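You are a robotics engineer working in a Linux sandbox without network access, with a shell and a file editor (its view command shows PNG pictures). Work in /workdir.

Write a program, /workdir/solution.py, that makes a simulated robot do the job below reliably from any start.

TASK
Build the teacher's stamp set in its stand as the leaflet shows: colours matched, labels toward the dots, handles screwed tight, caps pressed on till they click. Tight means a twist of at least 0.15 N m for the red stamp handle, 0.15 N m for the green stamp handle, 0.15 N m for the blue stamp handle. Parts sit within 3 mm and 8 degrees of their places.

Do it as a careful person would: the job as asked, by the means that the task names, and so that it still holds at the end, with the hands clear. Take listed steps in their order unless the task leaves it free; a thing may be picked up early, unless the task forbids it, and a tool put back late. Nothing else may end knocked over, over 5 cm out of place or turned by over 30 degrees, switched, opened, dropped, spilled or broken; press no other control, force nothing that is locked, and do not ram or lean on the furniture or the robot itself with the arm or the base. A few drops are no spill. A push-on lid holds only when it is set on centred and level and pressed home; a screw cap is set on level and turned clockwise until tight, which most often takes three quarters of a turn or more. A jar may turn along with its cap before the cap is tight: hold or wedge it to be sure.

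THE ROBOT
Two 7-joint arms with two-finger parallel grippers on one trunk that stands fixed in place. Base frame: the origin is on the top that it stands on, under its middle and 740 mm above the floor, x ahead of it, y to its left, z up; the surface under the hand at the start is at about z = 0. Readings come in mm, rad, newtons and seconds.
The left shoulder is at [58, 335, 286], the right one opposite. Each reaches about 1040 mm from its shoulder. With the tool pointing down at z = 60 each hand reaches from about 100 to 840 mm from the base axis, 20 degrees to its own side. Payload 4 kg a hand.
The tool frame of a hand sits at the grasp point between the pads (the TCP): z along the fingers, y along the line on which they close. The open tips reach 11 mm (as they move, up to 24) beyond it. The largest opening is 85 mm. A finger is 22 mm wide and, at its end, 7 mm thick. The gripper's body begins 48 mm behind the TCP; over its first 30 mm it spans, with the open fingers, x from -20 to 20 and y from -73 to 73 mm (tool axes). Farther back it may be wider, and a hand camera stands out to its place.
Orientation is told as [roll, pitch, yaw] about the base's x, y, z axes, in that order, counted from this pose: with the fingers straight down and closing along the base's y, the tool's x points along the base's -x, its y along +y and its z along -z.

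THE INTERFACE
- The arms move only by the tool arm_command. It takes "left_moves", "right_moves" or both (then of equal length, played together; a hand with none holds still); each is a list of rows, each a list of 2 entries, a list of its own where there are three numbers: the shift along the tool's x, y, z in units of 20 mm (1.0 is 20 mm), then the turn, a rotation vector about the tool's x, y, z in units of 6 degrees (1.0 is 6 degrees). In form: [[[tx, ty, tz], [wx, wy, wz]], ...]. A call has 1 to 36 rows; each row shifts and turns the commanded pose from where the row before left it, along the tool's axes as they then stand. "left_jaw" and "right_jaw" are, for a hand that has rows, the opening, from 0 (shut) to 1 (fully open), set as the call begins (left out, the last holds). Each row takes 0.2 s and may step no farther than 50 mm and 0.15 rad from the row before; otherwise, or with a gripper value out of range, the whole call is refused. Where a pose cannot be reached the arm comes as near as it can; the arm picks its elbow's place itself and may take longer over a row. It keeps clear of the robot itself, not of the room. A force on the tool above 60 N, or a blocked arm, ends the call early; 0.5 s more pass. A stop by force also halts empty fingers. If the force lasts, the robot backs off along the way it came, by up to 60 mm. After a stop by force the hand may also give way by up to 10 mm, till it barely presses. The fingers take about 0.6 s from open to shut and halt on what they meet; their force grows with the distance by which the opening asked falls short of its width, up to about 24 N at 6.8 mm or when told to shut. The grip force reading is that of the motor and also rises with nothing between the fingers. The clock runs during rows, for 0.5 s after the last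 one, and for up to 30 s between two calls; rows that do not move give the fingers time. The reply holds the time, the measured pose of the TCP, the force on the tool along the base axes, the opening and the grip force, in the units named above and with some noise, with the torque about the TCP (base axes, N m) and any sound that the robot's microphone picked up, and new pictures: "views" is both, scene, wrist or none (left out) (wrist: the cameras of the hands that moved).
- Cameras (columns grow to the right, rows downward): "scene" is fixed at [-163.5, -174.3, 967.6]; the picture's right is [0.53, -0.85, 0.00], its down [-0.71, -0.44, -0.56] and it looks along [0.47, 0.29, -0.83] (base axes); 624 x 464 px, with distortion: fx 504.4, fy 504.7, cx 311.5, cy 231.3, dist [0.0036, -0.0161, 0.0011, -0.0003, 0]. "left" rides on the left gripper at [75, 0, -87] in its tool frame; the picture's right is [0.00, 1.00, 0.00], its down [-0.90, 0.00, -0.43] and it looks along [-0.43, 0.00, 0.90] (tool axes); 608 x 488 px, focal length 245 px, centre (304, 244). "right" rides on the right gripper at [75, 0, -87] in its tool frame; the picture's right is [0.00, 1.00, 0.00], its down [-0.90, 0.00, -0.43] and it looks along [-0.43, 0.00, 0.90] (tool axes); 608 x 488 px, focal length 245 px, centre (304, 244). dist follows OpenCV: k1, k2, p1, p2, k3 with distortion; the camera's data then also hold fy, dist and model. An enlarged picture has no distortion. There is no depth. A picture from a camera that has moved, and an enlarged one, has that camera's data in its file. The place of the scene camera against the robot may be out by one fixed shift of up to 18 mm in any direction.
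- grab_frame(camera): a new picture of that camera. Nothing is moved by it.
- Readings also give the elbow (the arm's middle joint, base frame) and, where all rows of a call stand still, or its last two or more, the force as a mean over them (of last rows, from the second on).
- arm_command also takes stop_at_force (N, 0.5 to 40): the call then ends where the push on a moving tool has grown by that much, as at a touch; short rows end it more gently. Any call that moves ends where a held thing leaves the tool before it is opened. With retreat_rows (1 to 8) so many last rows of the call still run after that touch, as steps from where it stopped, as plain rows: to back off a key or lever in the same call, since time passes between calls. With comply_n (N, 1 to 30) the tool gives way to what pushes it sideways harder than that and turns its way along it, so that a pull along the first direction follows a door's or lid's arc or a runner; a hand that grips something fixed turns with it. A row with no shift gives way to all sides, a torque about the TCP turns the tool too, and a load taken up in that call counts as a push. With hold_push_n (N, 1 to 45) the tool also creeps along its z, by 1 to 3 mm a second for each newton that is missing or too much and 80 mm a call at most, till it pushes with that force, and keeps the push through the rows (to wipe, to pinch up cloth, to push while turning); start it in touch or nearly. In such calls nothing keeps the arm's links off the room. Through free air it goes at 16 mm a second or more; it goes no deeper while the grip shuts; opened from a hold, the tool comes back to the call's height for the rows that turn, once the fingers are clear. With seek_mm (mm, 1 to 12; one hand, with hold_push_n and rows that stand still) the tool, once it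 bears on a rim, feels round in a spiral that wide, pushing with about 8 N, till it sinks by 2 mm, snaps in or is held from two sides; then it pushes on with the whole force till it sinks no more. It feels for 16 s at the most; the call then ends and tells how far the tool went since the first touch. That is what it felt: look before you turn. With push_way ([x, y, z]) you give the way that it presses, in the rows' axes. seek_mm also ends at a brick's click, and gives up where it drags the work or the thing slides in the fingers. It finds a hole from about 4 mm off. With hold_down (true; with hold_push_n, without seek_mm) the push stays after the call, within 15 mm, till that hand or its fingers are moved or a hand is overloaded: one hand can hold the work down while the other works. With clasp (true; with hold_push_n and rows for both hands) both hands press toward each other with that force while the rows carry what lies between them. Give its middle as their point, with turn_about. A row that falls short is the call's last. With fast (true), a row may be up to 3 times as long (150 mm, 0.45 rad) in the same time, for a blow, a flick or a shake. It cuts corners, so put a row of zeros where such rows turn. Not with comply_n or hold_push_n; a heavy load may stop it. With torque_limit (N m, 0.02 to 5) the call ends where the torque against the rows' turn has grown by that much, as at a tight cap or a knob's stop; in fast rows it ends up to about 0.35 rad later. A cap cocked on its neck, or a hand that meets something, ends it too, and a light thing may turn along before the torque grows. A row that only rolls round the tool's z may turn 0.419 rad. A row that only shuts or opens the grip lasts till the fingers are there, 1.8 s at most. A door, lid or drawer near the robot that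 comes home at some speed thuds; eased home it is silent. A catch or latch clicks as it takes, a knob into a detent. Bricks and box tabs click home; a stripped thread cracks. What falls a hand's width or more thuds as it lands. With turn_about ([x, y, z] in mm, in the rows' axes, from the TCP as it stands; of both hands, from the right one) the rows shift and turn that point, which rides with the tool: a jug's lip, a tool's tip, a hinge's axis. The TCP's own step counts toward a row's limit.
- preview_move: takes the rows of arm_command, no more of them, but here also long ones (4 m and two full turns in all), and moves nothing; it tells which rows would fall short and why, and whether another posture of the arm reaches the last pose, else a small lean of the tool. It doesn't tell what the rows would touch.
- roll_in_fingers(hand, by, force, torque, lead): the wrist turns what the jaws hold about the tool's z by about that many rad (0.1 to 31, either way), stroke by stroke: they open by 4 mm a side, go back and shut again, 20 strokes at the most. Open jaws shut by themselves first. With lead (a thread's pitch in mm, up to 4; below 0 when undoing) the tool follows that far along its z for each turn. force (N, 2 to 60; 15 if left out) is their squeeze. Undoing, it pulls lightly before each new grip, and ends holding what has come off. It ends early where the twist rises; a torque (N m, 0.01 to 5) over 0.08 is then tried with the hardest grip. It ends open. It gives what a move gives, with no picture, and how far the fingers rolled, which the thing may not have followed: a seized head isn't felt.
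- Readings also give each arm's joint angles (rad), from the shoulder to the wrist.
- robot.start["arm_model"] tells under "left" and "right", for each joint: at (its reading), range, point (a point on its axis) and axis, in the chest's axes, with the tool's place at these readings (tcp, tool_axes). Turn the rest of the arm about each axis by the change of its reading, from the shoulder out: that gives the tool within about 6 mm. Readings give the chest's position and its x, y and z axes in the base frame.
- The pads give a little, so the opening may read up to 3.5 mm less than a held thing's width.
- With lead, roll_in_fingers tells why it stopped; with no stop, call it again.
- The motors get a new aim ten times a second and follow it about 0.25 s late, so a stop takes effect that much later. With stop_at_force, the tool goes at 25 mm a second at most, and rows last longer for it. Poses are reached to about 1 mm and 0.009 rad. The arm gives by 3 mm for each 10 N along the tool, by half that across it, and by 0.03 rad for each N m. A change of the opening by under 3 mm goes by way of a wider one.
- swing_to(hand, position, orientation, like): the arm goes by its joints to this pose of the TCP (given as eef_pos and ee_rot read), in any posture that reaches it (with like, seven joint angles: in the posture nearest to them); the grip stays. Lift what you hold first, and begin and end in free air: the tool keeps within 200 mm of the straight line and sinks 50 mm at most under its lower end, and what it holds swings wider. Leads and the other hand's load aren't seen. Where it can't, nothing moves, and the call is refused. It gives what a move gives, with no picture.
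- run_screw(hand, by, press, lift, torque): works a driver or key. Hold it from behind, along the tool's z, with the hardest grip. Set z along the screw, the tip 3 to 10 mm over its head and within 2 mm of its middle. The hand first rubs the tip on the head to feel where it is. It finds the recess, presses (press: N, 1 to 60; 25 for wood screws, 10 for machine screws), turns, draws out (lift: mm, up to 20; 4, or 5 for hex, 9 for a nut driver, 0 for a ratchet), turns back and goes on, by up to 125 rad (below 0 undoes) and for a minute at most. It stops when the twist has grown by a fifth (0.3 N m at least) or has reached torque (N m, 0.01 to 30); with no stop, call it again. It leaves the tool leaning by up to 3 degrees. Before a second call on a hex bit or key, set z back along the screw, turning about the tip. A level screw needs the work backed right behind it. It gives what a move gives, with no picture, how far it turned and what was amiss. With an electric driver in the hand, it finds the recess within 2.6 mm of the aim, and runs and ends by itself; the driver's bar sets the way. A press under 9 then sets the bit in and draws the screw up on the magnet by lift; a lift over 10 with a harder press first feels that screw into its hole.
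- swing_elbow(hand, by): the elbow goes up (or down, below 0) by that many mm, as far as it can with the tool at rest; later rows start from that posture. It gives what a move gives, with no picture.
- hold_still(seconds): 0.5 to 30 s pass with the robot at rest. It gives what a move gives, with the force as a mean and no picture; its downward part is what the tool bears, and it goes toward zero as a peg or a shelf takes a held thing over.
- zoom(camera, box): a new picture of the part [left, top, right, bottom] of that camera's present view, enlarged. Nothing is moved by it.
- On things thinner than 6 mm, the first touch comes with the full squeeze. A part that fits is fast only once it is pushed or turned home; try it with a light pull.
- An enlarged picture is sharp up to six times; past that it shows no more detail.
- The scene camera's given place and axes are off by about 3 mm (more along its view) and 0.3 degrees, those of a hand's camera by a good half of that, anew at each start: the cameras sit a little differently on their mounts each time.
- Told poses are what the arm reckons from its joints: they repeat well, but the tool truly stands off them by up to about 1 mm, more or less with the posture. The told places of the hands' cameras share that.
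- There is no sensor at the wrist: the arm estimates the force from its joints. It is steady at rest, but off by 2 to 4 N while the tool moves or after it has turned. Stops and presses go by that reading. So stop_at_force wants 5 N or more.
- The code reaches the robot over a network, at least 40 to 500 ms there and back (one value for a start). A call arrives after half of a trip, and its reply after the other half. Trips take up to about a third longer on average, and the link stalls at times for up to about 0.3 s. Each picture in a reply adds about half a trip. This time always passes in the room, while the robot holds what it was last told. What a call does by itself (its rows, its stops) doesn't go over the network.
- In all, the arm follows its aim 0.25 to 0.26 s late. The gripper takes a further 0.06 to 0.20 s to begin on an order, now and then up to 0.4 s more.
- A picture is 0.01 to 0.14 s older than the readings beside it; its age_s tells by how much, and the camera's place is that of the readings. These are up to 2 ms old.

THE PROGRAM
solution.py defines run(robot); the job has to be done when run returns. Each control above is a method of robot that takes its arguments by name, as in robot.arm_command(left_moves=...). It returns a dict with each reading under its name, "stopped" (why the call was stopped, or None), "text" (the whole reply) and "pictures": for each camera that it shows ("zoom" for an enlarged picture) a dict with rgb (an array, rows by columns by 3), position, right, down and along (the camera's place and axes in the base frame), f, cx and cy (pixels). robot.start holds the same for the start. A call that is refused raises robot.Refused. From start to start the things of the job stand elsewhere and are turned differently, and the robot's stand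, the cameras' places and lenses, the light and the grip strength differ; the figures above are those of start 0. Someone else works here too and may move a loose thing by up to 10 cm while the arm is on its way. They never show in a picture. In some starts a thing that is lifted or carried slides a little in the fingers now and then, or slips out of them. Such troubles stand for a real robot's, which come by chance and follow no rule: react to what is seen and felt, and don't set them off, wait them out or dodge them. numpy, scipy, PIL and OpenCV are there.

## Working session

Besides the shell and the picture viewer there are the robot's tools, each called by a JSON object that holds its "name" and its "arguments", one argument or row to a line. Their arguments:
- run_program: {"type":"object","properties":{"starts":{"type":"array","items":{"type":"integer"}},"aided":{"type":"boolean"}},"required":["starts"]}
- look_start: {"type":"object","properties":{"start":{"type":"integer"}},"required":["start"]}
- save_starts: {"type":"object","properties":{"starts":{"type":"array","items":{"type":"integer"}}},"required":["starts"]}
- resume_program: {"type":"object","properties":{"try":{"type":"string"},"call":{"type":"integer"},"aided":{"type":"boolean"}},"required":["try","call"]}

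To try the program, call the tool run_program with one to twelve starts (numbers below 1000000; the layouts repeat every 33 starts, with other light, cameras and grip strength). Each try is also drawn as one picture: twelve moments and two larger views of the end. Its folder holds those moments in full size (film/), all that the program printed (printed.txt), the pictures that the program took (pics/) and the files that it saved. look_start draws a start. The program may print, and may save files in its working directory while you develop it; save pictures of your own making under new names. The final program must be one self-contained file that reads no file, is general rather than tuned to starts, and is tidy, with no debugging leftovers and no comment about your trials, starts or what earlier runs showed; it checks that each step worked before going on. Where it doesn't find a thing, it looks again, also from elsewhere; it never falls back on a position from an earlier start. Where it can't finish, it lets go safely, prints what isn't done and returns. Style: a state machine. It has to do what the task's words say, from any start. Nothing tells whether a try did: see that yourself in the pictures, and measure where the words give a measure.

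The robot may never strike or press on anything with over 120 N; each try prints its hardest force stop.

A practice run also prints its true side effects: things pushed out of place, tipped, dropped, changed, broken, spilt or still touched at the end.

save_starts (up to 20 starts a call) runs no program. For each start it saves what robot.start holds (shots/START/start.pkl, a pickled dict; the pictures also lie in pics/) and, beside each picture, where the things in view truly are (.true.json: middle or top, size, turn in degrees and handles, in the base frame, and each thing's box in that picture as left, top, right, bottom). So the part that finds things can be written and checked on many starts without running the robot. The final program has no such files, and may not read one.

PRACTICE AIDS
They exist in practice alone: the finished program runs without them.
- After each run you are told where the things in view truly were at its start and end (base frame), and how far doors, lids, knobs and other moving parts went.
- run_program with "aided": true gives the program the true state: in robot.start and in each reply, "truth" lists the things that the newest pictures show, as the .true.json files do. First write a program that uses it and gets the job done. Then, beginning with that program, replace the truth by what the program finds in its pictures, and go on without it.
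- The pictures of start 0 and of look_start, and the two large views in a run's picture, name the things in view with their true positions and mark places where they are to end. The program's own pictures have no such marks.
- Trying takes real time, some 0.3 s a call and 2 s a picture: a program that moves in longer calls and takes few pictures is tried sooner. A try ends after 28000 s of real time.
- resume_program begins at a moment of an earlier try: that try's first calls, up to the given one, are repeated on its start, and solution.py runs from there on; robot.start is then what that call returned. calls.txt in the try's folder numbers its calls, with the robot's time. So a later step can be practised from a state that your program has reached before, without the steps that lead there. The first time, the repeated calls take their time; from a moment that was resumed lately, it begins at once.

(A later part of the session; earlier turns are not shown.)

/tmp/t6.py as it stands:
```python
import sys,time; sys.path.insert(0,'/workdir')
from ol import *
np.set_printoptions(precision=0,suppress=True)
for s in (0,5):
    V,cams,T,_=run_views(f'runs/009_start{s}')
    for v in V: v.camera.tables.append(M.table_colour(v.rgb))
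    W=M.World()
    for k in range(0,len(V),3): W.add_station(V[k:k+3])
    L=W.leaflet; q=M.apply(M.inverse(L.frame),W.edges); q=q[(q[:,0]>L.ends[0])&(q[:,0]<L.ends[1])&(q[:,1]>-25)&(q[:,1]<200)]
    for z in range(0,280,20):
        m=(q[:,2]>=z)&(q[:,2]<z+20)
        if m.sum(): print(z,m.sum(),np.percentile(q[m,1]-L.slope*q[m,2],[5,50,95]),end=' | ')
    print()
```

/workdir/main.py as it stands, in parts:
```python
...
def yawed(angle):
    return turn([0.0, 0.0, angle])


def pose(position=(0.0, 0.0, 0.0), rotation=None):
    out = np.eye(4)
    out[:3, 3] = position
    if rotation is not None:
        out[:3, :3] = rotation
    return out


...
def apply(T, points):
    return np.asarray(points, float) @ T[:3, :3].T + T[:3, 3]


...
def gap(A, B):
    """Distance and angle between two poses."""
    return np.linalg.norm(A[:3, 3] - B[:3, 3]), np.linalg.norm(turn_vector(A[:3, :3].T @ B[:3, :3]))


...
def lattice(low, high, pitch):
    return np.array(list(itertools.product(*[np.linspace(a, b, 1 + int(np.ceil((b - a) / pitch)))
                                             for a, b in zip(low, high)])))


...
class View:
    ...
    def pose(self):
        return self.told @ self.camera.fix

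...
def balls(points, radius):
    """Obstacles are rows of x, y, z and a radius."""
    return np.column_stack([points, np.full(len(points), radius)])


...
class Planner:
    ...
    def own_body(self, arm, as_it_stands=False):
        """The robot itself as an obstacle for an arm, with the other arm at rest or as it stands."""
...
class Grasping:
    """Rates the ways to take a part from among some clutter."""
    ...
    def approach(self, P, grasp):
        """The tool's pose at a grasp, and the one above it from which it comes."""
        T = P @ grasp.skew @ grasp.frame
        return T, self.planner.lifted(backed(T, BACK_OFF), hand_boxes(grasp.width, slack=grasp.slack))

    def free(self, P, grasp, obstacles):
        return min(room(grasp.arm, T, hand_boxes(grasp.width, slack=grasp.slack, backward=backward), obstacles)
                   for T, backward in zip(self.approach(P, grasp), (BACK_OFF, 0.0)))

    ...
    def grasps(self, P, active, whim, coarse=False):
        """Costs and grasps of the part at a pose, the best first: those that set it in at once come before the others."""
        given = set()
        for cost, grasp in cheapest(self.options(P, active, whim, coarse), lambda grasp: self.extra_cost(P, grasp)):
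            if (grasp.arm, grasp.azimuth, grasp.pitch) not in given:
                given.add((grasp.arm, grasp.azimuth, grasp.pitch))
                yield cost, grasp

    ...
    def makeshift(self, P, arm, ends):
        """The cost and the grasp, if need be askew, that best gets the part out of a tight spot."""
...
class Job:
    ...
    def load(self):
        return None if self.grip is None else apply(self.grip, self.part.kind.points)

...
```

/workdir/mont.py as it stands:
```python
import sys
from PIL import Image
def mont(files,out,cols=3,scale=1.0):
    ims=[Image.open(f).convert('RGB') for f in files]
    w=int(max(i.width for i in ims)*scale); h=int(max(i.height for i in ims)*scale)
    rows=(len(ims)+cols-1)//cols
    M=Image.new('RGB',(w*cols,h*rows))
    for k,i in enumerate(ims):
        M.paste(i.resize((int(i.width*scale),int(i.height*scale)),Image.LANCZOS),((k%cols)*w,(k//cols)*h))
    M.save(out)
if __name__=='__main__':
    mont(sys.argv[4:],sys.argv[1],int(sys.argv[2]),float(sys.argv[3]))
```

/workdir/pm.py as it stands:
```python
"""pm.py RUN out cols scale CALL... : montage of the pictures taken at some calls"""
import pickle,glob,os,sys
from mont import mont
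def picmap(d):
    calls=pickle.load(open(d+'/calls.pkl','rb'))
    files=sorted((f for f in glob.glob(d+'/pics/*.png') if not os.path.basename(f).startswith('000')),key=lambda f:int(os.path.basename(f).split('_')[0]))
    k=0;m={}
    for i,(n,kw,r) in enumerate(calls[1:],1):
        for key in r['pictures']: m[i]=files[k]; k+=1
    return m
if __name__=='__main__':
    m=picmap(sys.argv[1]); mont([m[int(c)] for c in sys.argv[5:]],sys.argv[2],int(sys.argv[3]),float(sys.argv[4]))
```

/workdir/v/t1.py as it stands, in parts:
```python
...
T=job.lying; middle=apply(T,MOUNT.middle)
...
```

```bash
cd /workdir; grep -n -A200 -m1 '] FIND' runs/018_start107/log.txt | grep -v 'in_reach' | cut -c1-230 | head -90
```

```text
20:[92 130s] FIND red handle right cpu 21 real 242
21-[92 130s]    best_hint [706. 122.  19.] [2190. 2244. 1777.] None v0
22-[101 147s]    identify red mount (708.0,121.9,4.7 y32.3 t6.0) q 0.90 ERR [-0.4  1.   0.2] true y33.0 t0 marks 0.00 -0.90
23-[102 147s] FIND red handle left cpu 25 real 271
24-[102 147s]    best_hint [ 249. -124.    9.] [118. 232. 102. 150.] None v0
25-[109 157s]    identify red cap (249.5,-126.9,0.7 y13.0 t0.2) q 0.97 ERR [-0.4  0.1  0.7] true y175.0 t0 marks 1.00 0.00
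26-[110 157s] FIND red handle left cpu 28 real 289
27-[110 157s]    best_hint [168. 248.  50.] [122. 101.] None v0
28-[117 171s]    identify red handle (157.9,300.8,11.3 y-34.1 t83.3) q 0.52 ERR [-0.6  0.8  0.3] true y22.0 t83 
29-[118 171s] FIND red handle left cpu 36 real 316
30-[118 171s]    best_hint [-110.   21.   12.] [507.] None v0
31-[123 194s]    raise_elbow r swing_elbow 25 j [ 1.62  0.41 -0.06  1.33 -0.21  1.6  -0.54] elbow [  57. -162.  671.] want [  45. -163.  672.] 
32-[129 197s] FIND red handle right cpu 44 real 367
33-[129 197s]    best_hint [149. 298.  12.] [ 27. 319.] None v0
34-[136 211s]    identify red handle (157.5,300.4,11.1 y-84.2 t82.8) q 0.84 ERR [-1.   0.4  0.4] true y22.0 t83 
35-[136 211s]    settled (157.5,300.4,11.1 y-84.2 t82.8) ERR [-1.   0.4  0.4] true y22.0 t83
36-[136 211s] PICK red handle right cpu 59 real 431
37-[136 211s]    makeshift right ends False cost 13.5 t [-0.2   0.71 -0.68] c [ 0.97  0.25 -0.03] w 29 slack 7 skew 0 things -17 body 30
38-[136 211s]    makeshift right ends True cost 11.2 t [ 0.15  0.21 -0.97] c [-0.04 -0.98 -0.22] w 52 slack 10 skew 26 things -5 body 6
39-[136 211s]    makeshift left ends False cost 13.5 t [-0.06  0.65 -0.76] c [-0.95 -0.27 -0.16] w 29 slack 7 skew 0 things -16 body 30
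40-[136 211s]    makeshift left ends True cost 22.6 t [-0.43  0.08 -0.9 ] c [-0.06 -1.   -0.06] w 52 slack 10 skew 21 things -27 body 30
41-[140 248s]    raise_elbow r swing_elbow 21 j [ 1.57  0.69  0.19  1.61 -0.08  0.55 -1.06] elbow [ 65. -62. 610.] want [ 92. -65. 611.] 
42-[141 250s]    raise_elbow r arm_command 0 j [ 1.64  0.73  0.26  1.54 -0.1   0.64 -1.31] elbow [ 48. -48. 598.] want [ 86. -52. 601.] 
43-[143 252s]    raise_elbow r swing_elbow 9 j [ 1.53  0.74  0.07  1.5   0.13  0.68 -1.63] elbow [ 77. -46. 596.] want [ 84. -47. 596.] 
44-[144 252s]    retrace (158.3,300.9,10.9 y-87.9 t84.9) moved [ 0.2 -0.1  1.2] 3.6d q 0.44 ERR [-0.6  0.7 -0.8] true y22.0 t83
45-[144 252s] FIND red handle right cpu 160 real 698
46-[144 252s]    best_hint [165. 271.  15.] [] handle v0
47-[152 270s]    identify red handle (157.7,300.5,11.3 y-76.2 t83.4) q 0.92 ERR [-0.9  0.5  0.3] true y22.0 t83 
48-[152 270s]    settled (157.7,300.5,11.3 y-76.2 t83.4) ERR [-0.9  0.5  0.3] true y22.0 t83
49-[152 270s] PICK red handle right cpu 175 real 742
50-[152 270s]    makeshift right ends False cost 13.4 t [-0.05  0.64 -0.77] c [0.95 0.26 0.16] w 29 slack 7 skew 0 things -16 body 30
51-[152 270s]    makeshift right ends True cost 11.0 t [ 0.15  0.2  -0.97] c [-0.05 -0.98 -0.21] w 52 slack 10 skew 25 things -5 body 6
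52-[152 270s]    makeshift left ends False cost 13.4 t [-0.05  0.64 -0.77] c [-0.95 -0.26 -0.16] w 29 slack 7 skew 0 things -16 body 30
53-[152 270s]    makeshift left ends True cost 22.6 t [-0.45  0.08 -0.89] c [-0.01 -1.   -0.09] w 52 slack 10 skew 19 things -27 body 30
54-[156 311s]    raise_elbow r swing_elbow 10 j [ 1.68  0.7   0.33  1.63 -0.14  0.62 -1.36] elbow [ 35. -60. 608.] want [ 84. -65. 612.] 
55-[158 313s]    raise_elbow r swing_elbow 11 j [ 1.69  0.76  0.34  1.5  -0.16  0.7  -1.41] elbow [ 32. -40. 589.] want [ 83. -45. 595.] 
56-[159 313s]    retrace (158.0,300.7,11.2 y-77.2 t84.8) moved [-0.   0.   0.7] 1.6d q 0.50 ERR [-0.8  0.5 -0.4] true y22.0 t83
57-[161 317s]    move r stop=7.0 at [157.5 272.4  30.6] off [-0.6  0.2 -0.2] w 62.4 F [0.1, -0.1, -0.7]  
58-[162 319s]    move r X open=0.0 at [158.2 275.1  38.6] w 30.4 F [-0.3, 0.7, 8.5]  
59-[165 324s]    move r X  at [150.9 263.6  87.7] off [ -0.9  -3.6 -12.6] w 62.4 F [-0.4, 0.3, -1.6]  
60-[165 324s] FIND red handle right cpu 292 real 998
61-[165 324s]    best_hint [165. 271.  15.] [] handle v0
62-[168 333s]    raise_elbow r swing_elbow 9 j [ 1.65  0.74  0.3   1.53 -0.13  0.66 -1.29] elbow [ 43. -45. 595.] want [ 86. -49. 598.] 
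63-[175 343s]    identify red handle (182.4,342.4,11.5 y-94.7 t83.8) q 0.97 ERR [-0.5 -0.1  0.3] true y158.0 t83 
64-[175 343s]    settled (182.4,342.4,11.5 y-94.7 t83.8) ERR [-0.5 -0.1  0.3] true y158.0 t83
65-[175 343s] PICK red handle right cpu 310 real 1053
66-[175 343s]    makeshift right ends False cost 15.9 t [ 0.17  0.78 -0.6 ] c [ 0.99 -0.14  0.1 ] w 29 slack 7 skew 0 things -19 body 14
67-[175 343s]    makeshift right ends True cost 25.1 t [ 0.07  0.24 -0.97] c [-0.3  -0.92 -0.25] w 52 slack 10 skew 23 things -29 body 5
68-[175 343s]    makeshift left ends False cost 17.7 t [ 0.04  0.74 -0.67] c [-0.98  0.17  0.13] w 29 slack 7 skew 0 things -21 body 21
69-[175 343s]    makeshift left ends True cost 27.5 t [-0.41  0.37 -0.83] c [-0.49 -0.86 -0.14] w 52 slack 10 skew 25 things -31 body 30
70-[179 379s]    retrace (182.7,342.1,11.6 y-94.0 t84.0) moved [-0.2  0.4 -0.2] 0.8d q 0.94 ERR [-0.2 -0.4  0.3] true y158.0 t83
71-[180 380s]    move r X  at [165.6 255.4  70.8] off [-0.5  0.9 16.2] w 35.6 F [-0.8, -0.4, -1.2] the force on the tool passed its limit at 60 N (th 
72-[181 383s]    move r stop=7.0 at [173.5 289.4  27.4] off [-0.2 -0.4 -0.2] w 35.6 F [-1.4, -2.5, 0.6]  
73-[182 385s]    move r open=0.0 at [173.9 289.6  27.4] w 0.0 F [-1.2, -1.5, -0.7]  
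74-[185 388s] FIND red handle right cpu 429 real 1250
75-[185 388s]    best_hint [178. 312.  15.] [] handle v0
76-[188 398s]    raise_elbow r swing_elbow 24 j [ 0.76  0.45 -0.54  2.04  0.18  0.1   1.33] elbow [ 195. -210.  666.] want [ 122. -183.  675.] 
77-[195 404s]    identify red handle (149.4,384.5,11.2 y-2.9 t82.5) q 0.90 ERR [-1.   0.6  0.6] true y80.0 t83 
78-[195 404s]    settled (149.4,384.5,11.2 y-2.9 t82.5) ERR [-1.   0.6  0.6] true y80.0 t83
79-[195 404s] PICK red handle right cpu 439 real 1288
80-[195 404s]    makeshift right ends False cost 31.2 t [-0.    0.33 -0.94] c [-0.05 -0.94 -0.33] w 28 slack 7 skew 1 things -46 body 13
81-[195 404s]    makeshift right ends True cost 28.2 t [-0.2   0.64 -0.74] c [ 0.96  0.29 -0.01] w 52 slack 10 skew 25 things -36 body 6
82-[195 404s]    makeshift left ends False cost 21.3 t [-0.53 -0.25 -0.81] c [-0.09 -0.93  0.34] w 29 slack 8 skew 3 things -22 body 30
83-[195 404s]    makeshift left ends True cost 13.5 t [ 0.1  -0.66 -0.75] c [0.99 0.04 0.1 ] w 52 slack 9 skew 9 things -3 body 22
84-[200 448s]    move l X  at [270.4 493.3 216.7] off [25.2 14.3 40.3] w 67.6 F [-1.5, -1.7, 9.8] the force on the tool passed its limit at 65 N (th ['heard: thud, thud, thud']
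85-[200 448s] FIND red handle left cpu 537 real 1472
86-[200 448s]    best_hint [180. 381.  15.] [] handle v0
87-[210 472s] FIND red handle left cpu 544 real 1531
88-[210 472s]    best_hint [165. 271.  15.] [] handle v1
89-[218 483s] FIND red handle left cpu 549 real 1560
90-[218 483s]    best_hint [178. 312.  15.] [] handle v1
91-[220 490s]    raise_elbow l arm_command 0 j [ 0.68 -0.16 -0.26  1.99  0.13  1.55  1.68] elbow [ 10. 378. 701.] want [ 24. 387. 701.] 
92-[226 492s] FIND red handle left cpu 554 real 1585
93-[226 492s]    best_hint [-110.   21.   12.] [507.] None v1
94-[228 500s]    raise_elbow l arm_command 0 j [ 0.72 -0.24 -0.37  2.03  0.05  1.6   1.41] elbow [-15. 403. 693.] want [ 28. 422. 695.] 
95-[229 502s]    raise_elbow l arm_command 0 j [ 0.64 -0.25 -0.35  2.02  0.07  1.59  1.22] elbow [-20. 397. 693.] want [ 18. 418. 695.] 
96-[233 517s]    raise_elbow r swing_elbow 18 j [ 1.33  0.46 -0.54  1.32 -0.03  1.57 -0.71] elbow [ 110. -153.  664.] want [  45. -164.  673.] 
97-[239 520s] FIND red handle right cpu 560 real 1642
98-[239 520s]    best_hint [149. 298.  12.] [ 27. 319.] None v1
99-[242 528s]    raise_elbow r swing_elbow 14 j [ 1.21  0.5  -0.54  1.32  0.04  1.5  -0.47] elbow [ 136. -146.  657.] want [  67. -150.  666.] 
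100-[249 534s] FIND red handle right cpu 565 real 1673
101-[249 534s]    best_hint [-107.   66.   12.] [408.] None v0
102-[249 534s]    route right NONE to [-40.  84. 226.] lean [-0.21  0.21  0.  ] twist 0.56
103-[252 545s]    raise_elbow r swing_elbow 26 j [ 1.3   0.51 -0.51  1.23  0.03  1.53  0.89] elbow [ 120. -136.  654.] want [  56. -143.  663.] 
104-[254 547s]    raise_elbow r swing_elbow 15 j [ 1.6   0.53 -0.04  1.15 -0.2   1.66  1.05] elbow [  60. -118.  650.] want [  49. -119.  650.] 
105-[260 550s] FIND red handle right cpu 571 real 1707
106-[260 550s]    best_hint [-106.  175.   12.] [1024.] None v0
107-[268 560s] FIND red handle right cpu 575 real 1726
108-[268 560s]    best_hint [-106.  135.   12.] [1373.] None v0
109-[276 571s] FIND red handle right cpu 580 real 1751
```

```bash
cd /workdir; for s in 8 41; do echo == $s; grep -A200 -m1 '] PICK' runs/018_start$s/log.txt | grep -v 'raise_elbow\|left ends\|settled\|best_hint' | cut -c1-215 | head -48; done; ls runs/018_start107/pics | sed -n '40,90p' | tr '\n' ' '
```

```text
== 8
[121 192s] PICK red handle left cpu 46 real 372
[121 192s]    makeshift right ends False cost 13.2 t [-0.02  0.68 -0.74] c [0.94 0.26 0.21] w 29 slack 7 skew 0 things -15 body 30
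[121 192s]    makeshift right ends True cost 11.3 t [ 0.12  0.19 -0.97] c [-0.06 -0.98 -0.2 ] w 52 slack 10 skew 25 things -5 body 5
[127 239s]    retrace (154.8,299.9,7.7 y-61.7 t81.8) moved [-2.5  0.4  2.5] 9.0d q 0.27 ERR [-3.   0.2 -2.6] true y22.0 t83
[127 239s] FIND red handle right cpu 156 real 695
[135 258s]    identify red handle (157.4,300.2,10.8 y-75.9 t83.1) q 0.91 ERR [-1.2  0.2 -0. ] true y22.0 t83 
[135 258s] PICK red handle right cpu 171 real 745
[135 258s]    makeshift right ends False cost 13.3 t [-0.03  0.68 -0.73] c [0.94 0.26 0.21] w 29 slack 7 skew 0 things -15 body 30
[135 258s]    makeshift right ends True cost 11.1 t [ 0.18  0.2  -0.96] c [-0.05 -0.98 -0.21] w 52 slack 10 skew 26 things -4 body 2
[139 299s]    retrace (157.2,300.4,10.7 y-73.6 t84.8) moved [-0.3  0.1  0.8] 2.8d q 0.46 ERR [-1.4  0.3 -0.9] true y22.0 t83
[139 299s] FIND red handle right cpu 282 real 965
[147 316s]    identify red handle (157.4,299.8,11.3 y-78.3 t83.0) q 0.92 ERR [-1.2 -0.2  0.4] true y22.0 t83 
[147 316s] PICK red handle right cpu 298 real 1013
[147 316s]    makeshift right ends False cost 13.1 t [-0.02  0.66 -0.75] c [0.94 0.27 0.21] w 29 slack 7 skew 0 things -15 body 29
[147 316s]    makeshift right ends True cost 11.1 t [ 0.13  0.19 -0.97] c [-0.06 -0.98 -0.2 ] w 52 slack 10 skew 26 things -5 body 5
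[154 360s]    retrace (157.5,300.5,11.1 y-76.0 t85.0) moved [-0.1 -0.4  1.2] 3.2d q 0.36 ERR [-1.1  0.4 -0.7] true y22.0 t83
[154 360s] FIND red handle right cpu 427 real 1238
[165 381s]    identify red handle (157.3,299.9,11.2 y-74.7 t83.0) q 0.93 ERR [-1.4 -0.1  0.3] true y22.0 t83 
[165 381s] PICK red handle right cpu 443 real 1285
[165 381s]    makeshift right ends False cost 13.7 t [-0.01  0.65 -0.76] c [-0.95 -0.25 -0.2 ] w 29 slack 7 skew 1 things -15 body 30
[165 381s]    makeshift right ends True cost 11.1 t [ 0.14  0.19 -0.97] c [-0.05 -0.98 -0.2 ] w 52 slack 10 skew 25 things -5 body 4
[172 425s]    retrace (157.9,300.6,11.1 y-76.1 t85.4) moved [ 0.4 -0.4  1.3] 2.7d q 0.43 ERR [-0.8  0.5 -0.8] true y22.0 t83
[172 425s] FIND red handle right cpu 543 real 1480
[183 446s]    identify red handle (157.3,300.0,10.9 y-76.1 t83.0) q 0.90 ERR [-1.3 -0.   0. ] true y22.0 t83 
[183 446s] PICK red handle right cpu 555 real 1535
[183 446s]    makeshift right ends False cost 13.1 t [-0.03  0.67 -0.74] c [0.94 0.27 0.21] w 29 slack 7 skew 0 things -15 body 30
[183 446s]    makeshift right ends True cost 11.1 t [ 0.21  0.19 -0.96] c [-0.05 -0.98 -0.2 ] w 52 slack 10 skew 26 things -5 body -1
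[189 490s]    retrace (157.5,300.7,10.5 y-75.2 t84.0) moved [-0.  -0.5  0.9] 1.3d q 0.52 ERR [-1.1  0.7 -0.8] true y22.0 t83
[191 494s]    move r stop=7.0 at [156.6 272.4  31.6] off [-0.1 -0.   0.5] w 61.9 F [0.3, 1.0, -0.5]  
[192 496s]    move r open=0.0 at [157.2 273.   34. ] w 53.3 F [0.7, 0.1, 3.5]  
[194 497s]    move r X  at [154.7 271.9  60.1] off [  6.9   7.9 -51.4] w 0.0 F [0.9, 1.1, 1.7] foot [163.2 300.7  48.2] the held thing left the tool; the commanded pose i 
[194 497s] CHECK_GRIP red handle right cpu 652 real 1711
[196 499s] FIND red handle right cpu 652 real 1714
[205 520s] FIND red handle right cpu 660 real 1759
[213 533s] FIND red handle right cpu 666 real 1791
[223 547s] FIND red handle right cpu 668 real 1818
[230 555s]    identify red die (626.0,-138.6,-0.8 y-101.3 t3.1) q 0.98 ERR [-1.  -0.5 -1.3] true y78.0 t0 marks 1.00 0.00
[231 555s] FIND red handle right cpu 671 real 1838
[231 555s] SURVEY red handle right cpu 671 real 1838
[234 568s]    unwind r swing_to j [ 0.23  0.18  0.07  1.43 -0.01  1.53 -1.56] elbow [ 134. -318.  700.] want [ 133. -317.  700.] 
[241 573s]    add_station at [441. 302. 434.]
[248 587s]    add_station at [246.  -2. 435.]
[255 596s]    add_station at [633. 190. 433.]
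[264 610s]    add_station at [ 441. -303.  435.]
[271 623s]    add_station at [243.   5. 435.]
[278 632s]    add_station at [ 631. -188.  434.]
[282 641s]    fit_stand (412.2,20.2,-0.0 y0.1 t0.0) q 0.92 ERR [ 0.2 -0.8 -0. ] true y0.0 t0
[282 641s]    fit_stand (415.0,23.0,0.0 y89.1 t0.0) q 0.32 ERR [3. 2. 0.] true y0.0 t0
== 41
[125 185s] PICK red handle left cpu 49 real 371
[125 185s]    makeshift right ends False cost 13.6 t [-0.04  0.7  -0.71] c [0.94 0.27 0.22] w 28 slack 7 skew 0 things -16 body 30
[125 185s]    makeshift right ends True cost 12.3 t [ 0.15  0.19 -0.97] c [-0.05 -0.98 -0.2 ] w 52 slack 10 skew 25 things -7 body 5
[134 231s]    retrace (158.8,301.1,11.2 y-44.4 t86.7) moved [-0.2  0.5  0.7] 3.8d q 0.42 ERR [-0.1  0.8 -1.3] true y22.0 t83
[134 231s] FIND red handle right cpu 161 real 653
[146 251s]    identify red handle (158.7,300.7,10.9 y-70.9 t82.8) q 0.90 ERR [0.3 0.7 0.2] true y22.0 t83 
[146 251s] PICK red handle right cpu 174 real 701
[146 251s]    makeshift right ends False cost 13.5 t [-0.02  0.67 -0.74] c [0.93 0.28 0.23] w 29 slack 7 skew 0 things -16 body 29
[146 251s]    makeshift right ends True cost 11.4 t [ 0.19  0.19 -0.96] c [-0.03 -0.98 -0.2 ] w 52 slack 10 skew 25 things -4 body -0
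[150 290s]    retrace (157.9,300.9,10.5 y-70.2 t83.9) moved [-0.9  0.   0.7] 1.2d q 0.47 ERR [-0.5  0.9 -0.7] true y22.0 t83
[150 290s] FIND red handle right cpu 274 real 885
[158 305s]    identify red handle (158.8,300.8,10.6 y-68.8 t82.8) q 0.88 ERR [ 0.3  0.9 -0.1] true y22.0 t83 
[158 305s] PICK red handle right cpu 289 real 923
[158 305s]    makeshift right ends False cost 13.6 t [-0.04  0.71 -0.7 ] c [0.94 0.27 0.23] w 29 slack 7 skew 0 things -16 body 30
[158 305s]    makeshift right ends True cost 11.6 t [ 0.18  0.19 -0.97] c [-0.05 -0.98 -0.2 ] w 52 slack 10 skew 26 things -6 body 2
[162 342s]    retrace (158.6,300.8,10.7 y-68.8 t85.1) moved [-0.4  0.3  0.8] 2.3d q 0.45 ERR [ 0.1  0.7 -1. ] true y22.0 t83
[162 342s] FIND red handle right cpu 406 real 1124
[170 358s]    identify red handle (158.7,300.7,11.0 y-93.2 t82.8) q 0.90 ERR [0.2 0.7 0.2] true y22.0 t83 
[170 358s] PICK red handle right cpu 421 real 1166
[170 358s]    makeshift right ends False cost 13.7 t [-0.19  0.74 -0.64] c [0.97 0.25 0.01] w 29 slack 7 skew 0 things -17 body 30
[170 358s]    makeshift right ends True cost 10.7 t [ 0.2   0.2  -0.96] c [-0.04 -0.98 -0.22] w 52 slack 10 skew 26 things -3 body -0
[177 399s]    retrace (158.6,300.8,10.5 y-93.6 t83.9) moved [-0.2  0.1  0.9] 1.2d q 0.51 ERR [ 0.2  0.8 -0.7] true y22.0 t83
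[179 403s]    move r stop=7.0 at [155.1 271.7  30.8] off [ 0.2 -0.6 -0.5] w 62.1 F [-1.0, 0.5, 1.3]  
[180 405s]    move r open=0.0 at [155.3 272.6  31.6] w 54.1 F [0.2, 0.0, 0.0]  
[182 406s] CHECK_GRIP red handle right cpu 531 real 1383
[183 406s]    trace_held (154.7,290.6,106.1 y-91.5 t106.7) moved [ 0.5  0.6 -4.5] 12.3d q 0.70 ERR [ 1.9 -0.1  4.6] true y23.0 t83
[183 406s] SET_DOWN red handle right cpu 532 real 1386
[183 406s]    spots 60 (572.2,42.7,14.3 y-120.0 t90.0) (423.5,-161.1,14.3 y-60.0 t90.0)
[186 416s]    trace_held (574.0,43.1,90.4 y-122.1 t90.2) moved [ 0.2 -0.1 -0.4] 1.8d q 0.74 ERR [3.4 0.3 5.3] true y19.0 t70
[188 422s]    move r X stop=7.0 at [562.6  21.3  38.4] off [0.9 0.4 3.8] w 54.1 F [-1.9, -0.4, 0.3] foot [573.   43.1  24.1] the force on the tool changed by as much as was as 
[191 425s] FIND red handle right cpu 537 real 1429
[199 432s]    identify red handle (554.4,42.9,11.0 y-84.0 t84.2) q 0.92 ERR [ 0.7  0.1 -0.4] true y36.0 t83 
[199 432s] PICK red handle right cpu 542 real 1446
[199 432s]    makeshift right ends False cost 0.0 t [ 0.02  0.28 -0.96] c [1.   0.05 0.04] w 29 slack 7 skew 0 things 11 body 30
[199 432s]    makeshift right ends True cost 0.0 t [ 0.14 -0.09 -0.99] c [ 0.05 -0.99  0.1 ] w 52 slack 7 skew 0 things 22 body 30
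[205 474s]    retrace (554.7,42.0,11.0 y-82.6 t83.8) moved [ 0.9 -0.6 -0.1] 1.2d q 0.99 ERR [ 1.2 -0.8 -0.2] true y36.0 t83
[207 477s]    move l stop=7.0 at [553.9   5.5  33. ] off [-1.1 -0.1 -0.4] w 35.5 F [-1.2, -1.3, 1.0]  
[208 479s]    move l open=0.0 at [553.9   5.5  33.2] w 28.7 F [-1.3, -1.4, 0.9]  
[210 481s] CHECK_GRIP red handle left cpu 598 real 1577
[211 481s]    trace_held (551.7,42.4,86.3 y-83.8 t83.6) moved [ 0.1 -0.8 -1. ] 0.7d q 0.98 ERR [ 1.1 -0.4  0.2] true y32.0 t83
[211 481s] SET_DOWN red handle left cpu 598 real 1579
[211 481s]    spots 60 (229.9,-292.7,14.3 y30.0 t90.0) (229.9,-268.7,14.3 y30.0 t90.0)
[214 491s]    trace_held (228.9,-291.3,87.4 y29.8 t89.7) moved [ 0.1 -0.  -0.2] 0.1d q 0.95 ERR [-0.2  0.6  0.5] true y124.0 t90
[216 496s]    move l stop=7.0 at [ 262.3 -273.7   38.4] off [-0.3 -0.9  0.9] w 28.7 F [0.3, 0.6, 2.4] foot [ 229.4 -293.6   21.4]  
[217 497s]    move l X stop=7.0 at [ 263.4 -273.2   32.7] off [ 0.4 -1.3 11.2] w 28.7 F [0.8, 0.4, 1.3] foot [ 230.5 -293.1   15.7] the force on the tool changed by as much as was as 
[220 500s] FIND red handle left cpu 602 real 1628
[228 511s]    identify red handle (227.7,-294.1,10.7 y37.6 t83.9) q 0.96 ERR [ 0.3  0.2 -0.6] true y142.0 t82 
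[228 511s] PICK red handle left cpu 609 real 1652
060_right.png 063_right.json 063_right.png 072_left.json 072_left.png 075_left.json 075_left.png 079_left.json 079_left.png 085_left.json 085_left.png 091_right.json 091_right.png 095_right.json 095_right.png 098_right.json 098_right.png 102_right.json 102_right.png 105_zoom.json 105_zoom.png 107_zoom.json 107_zoom.png 110_zoom.json 110_zoom.png 111_right.json 111_right.png 117_zoom.json 117_zoom.png 119_zoom.json 119_zoom.png 121_zoom.json 121_zoom.png 122_left.json 122_left.png 126_zoom.json 126_zoom.png 128_zoom.json 128_zoom.png 131_zoom.json 131_zoom.png 132_left.json 132_left.png 136_zoom.json 136_zoom.png 138_zoom.json 138_zoom.png 140_zoom.json 140_zoom.png 141_left.json 141_left.png 
```

```bash
cd /workdir; cat > v/t10.py <<'EOF'
import sys; sys.path.insert(0,'/workdir')
import snap,time,itertools,numpy as np
from main import *
job=snap.load('v/snap_015_start107_405.pkl'); P=job.lying
w=job.world
def leaf(dx,dy=0,yaw=0):
    LF=pose([395,280,0],yawed(np.radians(-7)))@pose([dx,dy,0],yawed(np.radians(yaw)))
    s=lattice((-210,0,0),(-100,0,265),5.0); s[:,1]=-96.5+0.577*s[:,2]
    return balls(apply(LF,np.vstack([s,lattice((-210,-96,4),(-170,96,4),5.0)])),0.0)
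g=Grasping(job.planner,job.part,job.clutter)
for d in [(20,),(30,),(40,),(0,20,-14)]:
    g.things=leaf(*d)
    arm=job.arms[0]
    c,gr=g.makeshift(P,arm,False); T,high=g.approach(P,gr)
    print(d,round(c,1),'t',np.round(T[:3,2],2),'c',np.round(T[:3,1],2),'slack',round(gr.slack),'skew',round(np.degrees(gap(gr.skew,pose())[1])),'things',round(g.free(P,gr,g.things)),'body',round(g.free(P,gr,job.planner.own_body(arm))),flush=True)
EOF
python3 v/t6.py > v/o0.txt & python3 v/t10.py; wait; cat v/o0.txt; python3 mont.py v/m.png 3 0.8 runs/018_start107/pics/*_zoom.png 2>/dev/null | head -1; python3 pm.py runs/018_start107 v/m.png 3 0.8 148 150 159 171 179 191
```

```text
(20,) 6.3 t [ 0.26  0.21 -0.94] c [-0.75 -0.57 -0.34] slack 16 skew 19 things 1 body 3
(30,) 7.1 t [ 0.11  0.59 -0.8 ] c [0.9  0.29 0.34] slack 7 skew 1 things -4 body 3
(40,) 2.8 t [ 0.12  0.57 -0.81] c [0.9  0.28 0.33] slack 7 skew 0 things 3 body 1
(0, 20, -14) 0.0 t [-0.13  0.7  -0.7 ] c [0.96 0.26 0.09] slack 7 skew 0 things 6 body 30
(np.int64(150), np.float64(0.0)) -5.0 [-5. 29. 30.] [ 0.1   0.77 -0.63] [-0.39 -0.55 -0.73] 33
(np.int64(150), np.float64(85.0)) -2.6 [-3. -3. 30.] [ 0.49  0.32 -0.81] [ 0.78 -0.58  0.24] 36
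(np.int64(180), np.float64(0.0)) -8.2 [-8. 30. 23.] [ 0.09  0.84 -0.54] [ 1.   -0.05  0.08] 36
(np.int64(180), np.float64(85.0)) -6.9 [-7. 14. 18.] [ 0.5   0.41 -0.76] [ 0.63 -0.78 -0.  ] 39
(np.int64(210), np.float64(0.0)) -8.6 [ -9. -10.  30.] [ 0.39  0.34 -0.86] [-0.01  0.93  0.36] 36
(np.int64(210), np.float64(85.0)) -3.3 [-3. -2.  5.] [ 0.62  0.13 -0.77] [-0.27  0.96 -0.06] 36
(np.int64(240), np.float64(0.0)) -0.5 [-0. -2. 30.] [ 0.35  0.3  -0.89] [-0.06 -0.94 -0.34] 39
(np.int64(240), np.float64(85.0)) -10.4 [-10.  -8.  30.] [ 0.37  0.07 -0.93] [-0.25  0.97 -0.02] 39
(np.int64(270), np.float64(0.0)) -7.5 [-8. -4. 30.] [ 0.13  0.43 -0.89] [-0.31 -0.84 -0.45] 57
(np.int64(270), np.float64(85.0)) -1.8 [-2.  3. 30.] [ 0.18  0.08 -0.98] [ 0.01 -1.   -0.08] 39
(np.int64(300), np.float64(0.0)) -5.0 [-5.  3. 10.] [ 0.3   0.76 -0.58] [0.14 0.57 0.81] 54
(np.int64(300), np.float64(85.0)) -5.1 [-5. -2. 27.] [ 0.15  0.88 -0.45] [-0.02  0.45  0.89] 54
```

View /workdir/v/m.png

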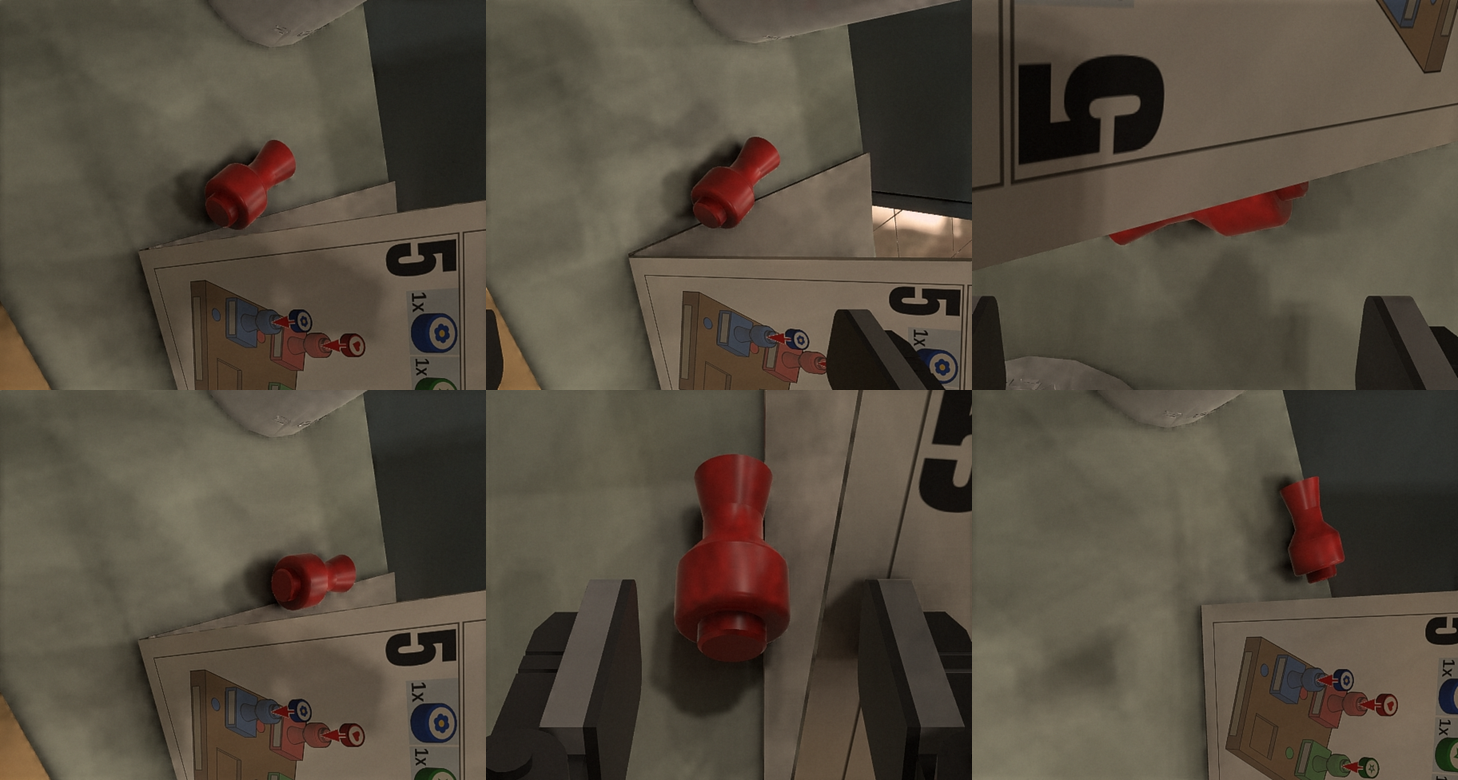

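```bash
cd /workdir; python3 v/t7.py $(ls v/surv_*.pkl | sed 's/v\/surv_//; s/.pkl//'); cat > v/t10.py <<'EOF'
import sys; sys.path.insert(0,'/workdir')
import snap,time,itertools,numpy as np
from main import *
job=snap.load('v/snap_015_start107_405.pkl'); P=job.lying
w=job.world
def leaf(ex,ey):
    yaw=-0.7*ey/210
    LF=pose([395,280,0],yawed(np.radians(-7)))@pose([ex+yaw*-50,0.3*ey,0],yawed(yaw))
    s=lattice((-216,0,0),(-100,0,265),8.0); s[:,1]=-96.5+0.577*s[:,2]
    print('centre moved',np.round(LF[:2,3]-[395,280]),np.round(np.degrees(yaw)),'corner',apply(LF,[-210,-96,0]).round())
    return balls(apply(LF,s),3.0)
g=Grasping(job.planner,job.part,job.clutter)
for d in eval(sys.argv[1]):
    g.things=leaf(*d)
    arm=job.arms[0]
    g.obstacles={a:np.vstack([g.things,job.planner.own_body(a)]) for a in job.arms}
    print('regular',[(round(c,1),x.arm.side,round(np.degrees(x.pitch)),round(g.free(P,x,g.things))) for c,x in itertools.islice(g.grasps(P,job.arm,0.0),3)])
    c,gr=g.makeshift(P,arm,False); T,high=g.approach(P,gr)
    print(d,round(c,1),'t',np.round(T[:3,2],2),'c',np.round(T[:3,1],2),'slack',round(gr.slack),'skew',round(np.degrees(gap(gr.skew,pose())[1])),'things',round(g.free(P,gr,g.things)),'body',round(g.free(P,gr,job.planner.own_body(arm))),flush=True)
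EOF
python3 v/t10.py "[(22,26),(30,35),(38,44)]" > v/o0.txt & python3 v/t10.py "[(20,45),(26,60),(15,60)]"; wait; cat v/o0.txt
```

```text
013_start13 [-217. -100. -217.   53.  137. -101.  138.   52.]
013_start16 [-214. -101. -215.   50.  216.  -98.  215.   53.]
013_start2 [-219. -100. -218.   51.  207. -101.  208.   50.]
013_start22 [-215. -102. -214.   51.  217. -102.  217.   50.]
013_start24 [-218.  -99. -217.   54.  216. -102.  217.   51.]
013_start26 [-216. -101. -217.   52.  214.  -97.  213.   55.]
013_start3 [-221.  -99. -220.   51.  214. -100.  214.   49.]
013_start30 [-212. -101. -213.   50.  206.  -98.  205.   53.]
013_start31 [-199.  -98. -197.   56.  215. -104.  217.   51.]
013_start5 [-216. -101. -217.   53.  205. -100.  205.   53.]
013_start6 [-214. -104. -215.   48.  204. -100.  203.   52.]
013_start9 [-219.  -97. -219.   54.  216.  -98.  216.   54.]
015_start103 [-214. -103. -216.   49.  218.  -98.  216.   55.]
015_start106 [-216.  -98. -215.   57.  214. -102.  216.   53.]
015_start107 [-215. -101. -216.   54.  209.  -98.  208.   56.]
015_start109 [-218. -101. -218.   50.  216. -100.  216.   51.]
015_start110 [-219.  -95. -218.   59.  214.  -99.  215.   55.]
015_start111 [-208. -100. -208.   53.  206. -100.  206.   52.]
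015_start114 [-217.  -99. -217.   53.  213.  -99.  213.   53.]
015_start116 [-214. -102. -216.   46.  206.  -96.  204.   52.]
015_start117 [-221.  -96. -219.   57.  214. -100.  215.   52.]
015_start118 [-216. -102. -217.   53.  217. -101.  216.   54.]
015_start120 [-221.  -96. -219.   54.  206. -101.  208.   49.]
015_start99 [-214. -101. -214.   54.  212. -101.  212.   54.]
centre moved [29. 10.] -9.0 corner [196. 254.   0.]
regular [(np.float64(26.5), 'right', -30, -3), (np.float64(26.5), 'left', 45, -3), (np.float64(26.9), 'right', -45, -3)]
(20, 45) 5.9 t [-0.09  0.86 -0.5 ] c [0.91 0.28 0.31] slack 7 skew 0 things -3 body 30
centre moved [38. 13.] -11.0 corner [203. 269.   0.]
regular [(np.float64(7.8), 'left', 45, 1), (np.float64(8.2), 'right', -45, 1), (np.float64(8.3), 'right', -30, 2)]
(26, 60) 0.4 t [-0.01  0.67 -0.74] c [0.93 0.27 0.24] slack 7 skew 0 things 6 body 28
centre moved [27. 15.] -11.0 corner [192. 270.   0.]
regular [(np.float64(10.0), 'right', -30, 1), (np.float64(10.3), 'left', 45, 1), (np.float64(10.8), 'right', -45, 1)]
(15, 60) 1.6 t [-0.    0.78 -0.62] c [0.9  0.28 0.35] slack 7 skew 0 things 6 body 30
centre moved [27.  5.] -5.0 corner [197. 234.   0.]
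regular []
(22, 26) 5.3 t [ 0.05  0.71 -0.71] c [0.9  0.28 0.35] slack 7 skew 0 things -1 body 24
centre moved [37.  6.] -7.0 corner [205. 242.   0.]
regular [(np.float64(10.1), 'left', 45, 1), (np.float64(10.2), 'right', -30, 2), (np.float64(10.5), 'right', -45, 1)]
(30, 35) 0.9 t [ 0.05  0.69 -0.73] c [0.9  0.28 0.33] slack 7 skew 0 things 6 body 20
centre moved [47.  8.] -8.0 corner [214. 251.   0.]
regular [(np.float64(7.7), 'right', -30, 5), (np.float64(8.2), 'left', 45, 1), (np.float64(8.7), 'left', 45, 9)]
(38, 44) 0.0 t [-0.16  0.74 -0.65] c [0.97 0.26 0.05] slack 7 skew 0 things 6 body 30
```

```bash
cd /workdir; for s in 11 44 110; do echo == $s; grep -A200 -m1 '] PICK' runs/018_start$s/log.txt | grep -v 'raise_elbow\|ends True\|settled\|best_hint' | cut -c1-235 | head -14; done; diff src_v4/80_job.py src/80_job.py;  diff src_v4/10_base.py src/10_base.py
```

```text
== 11
[101 173s] PICK blue handle right cpu 39 real 303
[101 173s]    makeshift right ends False cost 5.4 t [-0.05  0.18 -0.98] c [-0.85 -0.53 -0.05] w 29 slack 8 skew 3 things -2 body 1
[101 173s]    makeshift left ends False cost 6.0 t [ 0.02  0.83 -0.56] c [-1.    0.02 -0.  ] w 29 slack 7 skew 0 things 1 body 1
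[102 206s]    route right NONE to [162. 305.  99.] lean [ 0.18  0.05 -0.  ] twist -2.38
[109 226s]    retrace (156.3,319.7,1.4 y-14.2 t0.0) moved [-1.5  0.4 -0.1] 2.0d q 0.92 ERR [0.3 0.7 1.4] true y75.0 t0
[111 231s]    move l stop=7.0 at [155.3 295.7  45.2] off [-0.4 -0.5 -0.2] w 35.6 F [-0.7, 0.3, 0.4]  
[112 233s]    move l open=0.0 at [155.2 295.4  45.4] w 28.0 F [-0.4, 0.4, 0.7]  
[114 235s] CHECK_GRIP blue handle left cpu 121 real 603
[115 235s]    trace_held (155.0,284.3,82.1 y-12.4 t1.8) moved [-0.1 -0.3  1.1] 1.7d q 0.94 ERR [-0.1  1.5  1.1] true y75.0 t0
[115 235s] SET_DOWN blue handle left cpu 121 real 605
[115 235s]    spots 60 (544.0,-108.0,0.0 y-60.0 t0.0) (568.0,-84.0,0.0 y-60.0 t0.0)
[118 246s]    trace_held (543.4,-107.5,77.5 y-60.2 t2.2) moved [1.8 0.3 4. ] 2.2d q 0.90 ERR [3.3 2.9 1.4] true y31.0 t2
[120 252s]    move l stop=7.0 at [ 524.3 -126.1   54.7] off [ 0.7 -0.7 -0. ] w 28.0 F [-0.8, 0.3, 1.2] foot [ 544.8 -108.7    6. ]  
[121 254s]    move l X stop=7.0 at [ 523.6 -126.1   49.6] off [ 0.8 -1.4 10.9] w 28.0 F [-1.2, 0.4, 0.4] foot [ 544.1 -108.7    0.9] the force on the tool changed by as much as was as 
== 44
[105 166s] PICK blue handle right cpu 41 real 316
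[105 166s]    makeshift right ends False cost 5.8 t [-0.06  0.22 -0.97] c [-0.83 -0.55 -0.07] w 28 slack 8 skew 4 things -2 body 1
[105 166s]    makeshift left ends False cost 4.9 t [ 0.04  0.85 -0.53] c [-1.    0.04  0.  ] w 29 slack 7 skew 0 things 1 body -0
[112 216s]    retrace (157.0,318.9,1.5 y-5.1 t0.0) moved [-1.  -0.3  0.4] 0.5d q 0.92 ERR [-0.  -0.1  1.5] true y75.0 t0
[114 221s]    move l stop=7.0 at [155.  297.9  50.5] off [-1.1 -0.4  0.4] w 35.7 F [0.2, -1.4, 0.0]  
[115 222s]    move l open=0.0 at [155.2 298.1  50.4] w 28.0 F [0.2, -1.3, 0.5]  
[117 224s] CHECK_GRIP blue handle left cpu 131 real 624
[118 224s]    trace_held (154.8,281.7,81.2 y-5.4 t1.2) moved [ 0.4 -1.   0.9] 1.0d q 0.90 ERR [0.8 0.2 1.2] true y75.0 t0
[118 224s] SET_DOWN blue handle left cpu 131 real 626
[118 224s]    spots 60 (256.0,-300.0,0.0 y120.0 t0.0) (520.0,-132.0,0.0 y-60.0 t0.0)
[121 237s]    trace_held (256.8,-301.5,80.9 y120.1 t0.4) moved [ 0.1 -0.  -0.2] 0.4d q 0.96 ERR [-0.1  0.6  0.9] true y-159.0 t1
[123 242s]    move l stop=7.0 at [ 272.4 -289.    56.6] off [-1.3  0.8  0.5] w 28.0 F [1.0, -1.2, 0.3] foot [ 254.8 -299.3    6.4]  
[124 244s]    move l X stop=7.0 at [ 275.1 -290.5   51. ] off [ 0.1  0.1 10.9] w 28.0 F [-0.5, 1.0, 0.7] foot [ 257.4 -300.9    0.9] the force on the tool changed by as much as was as 
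[127 247s] FIND blue handle left cpu 137 real 684
== 110
[109 196s] PICK blue handle right cpu 40 real 345
[109 196s]    makeshift right ends False cost 3.8 t [-0.01  0.86 -0.5 ] c [1.   0.01 0.01] w 29 slack 7 skew 0 things 3 body 2
[109 196s]    makeshift left ends False cost 5.9 t [-0.04  0.83 -0.56] c [-1.   -0.06 -0.01] w 29 slack 7 skew 0 things 0 body 4
[115 237s]    retrace (156.6,319.0,1.9 y-0.8 t0.0) moved [ 0.2  0.5 -0.9] 0.2d q 0.91 ERR [-0.4 -0.   1.9] true y75.0 t0
[117 242s]    move r stop=7.0 at [156.6 297.8  46.9] off [-0.3  0.8 -0.3] w 35.5 F [0.0, -1.2, -0.3]  
[118 244s]    move r open=0.0 at [156.8 297.5  47.2] w 28.4 F [-0.3, -0.9, -0.4]  
[120 246s] CHECK_GRIP blue handle right cpu 112 real 615
[121 246s]    trace_held (156.9,279.8,80.8 y-1.3 t0.6) moved [-0.8  0.6 -0.4] 0.6d q 1.00 ERR [-0.3 -0.   0.8] true y75.0 t0
[121 246s] SET_DOWN blue handle right cpu 112 real 617
[121 246s]    spots 60 (592.0,-180.0,0.0 y-120.0 t0.0) (544.0,-84.0,0.0 y-30.0 t0.0)
[124 258s]    trace_held (590.4,-179.9,80.7 y-120.1 t0.6) moved [ 0.5  0.1 -0.6] 0.3d q 0.98 ERR [-1.7  0.9  1.7] true y-44.0 t1
[126 264s]    move r stop=7.0 at [ 574.  -169.4   51. ] off [ 0.2 -0.  -0.3] w 28.4 F [0.3, 1.8, 1.0] foot [ 592.3 -180.2    5.8]  
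[127 266s]    move r X stop=7.0 at [ 573.5 -169.1   47.1] off [-0.2  0.3 11.8] w 28.4 F [-0.2, -1.0, 1.4] foot [ 592.  -179.9    1.9] the force on the tool changed by as much as was as 
[130 270s] FIND blue handle right cpu 116 real 670
65c65
<             if not arm.move(path[:steady], opening=FULL_OPENING if self.grip is None else None, still=1):
---
>             if not arm.move(path[:steady], still=1):
103a104
>                 arm.set_fingers(FULL_OPENING)
223a225
>                         arm.set_fingers(FULL_OPENING)
307,310c309,311
<         part, planner = self.part, self.planner
<         failed = self.tries[part, "failed pick"]
<         grasping = Grasping(planner, part, self.clutter)
<         for _, grasp in itertools.islice(grasping.grasps(self.lying, self.arm, 0.8 * failed), 16):
---
>         part = self.part
>         grasping = Grasping(self.planner, part, self.clutter)
>         for grasp in grasping.choices(self.lying, self.arm, self.tries[part, "failed pick"]):
312,313c313,314
<             T = self.lying @ grasp.frame
<             high = planner.lifted(backed(T, BACK_OFF), hand_boxes(grasp.width))
---
>             self.arm.set_fingers(grasp.width + grasp.slack)
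>             T, high = grasping.approach(self.lying, grasp)
325c326
<         arm.move([backed(T, BACK_OFF)], opening=grasp.width + grasp.slack, still=2)
---
>         arm.move([backed(T, BACK_OFF)], still=2)
329c330
<             if -4.5 < arm.opening - grasp.width < 2.5:
---
>             if -4.5 < arm.opening - grasp.width < (2.5 if grasp.pitch is not None else grasp.slack - 4.5):
14a15
> from scipy.optimize import differential_evolution
```

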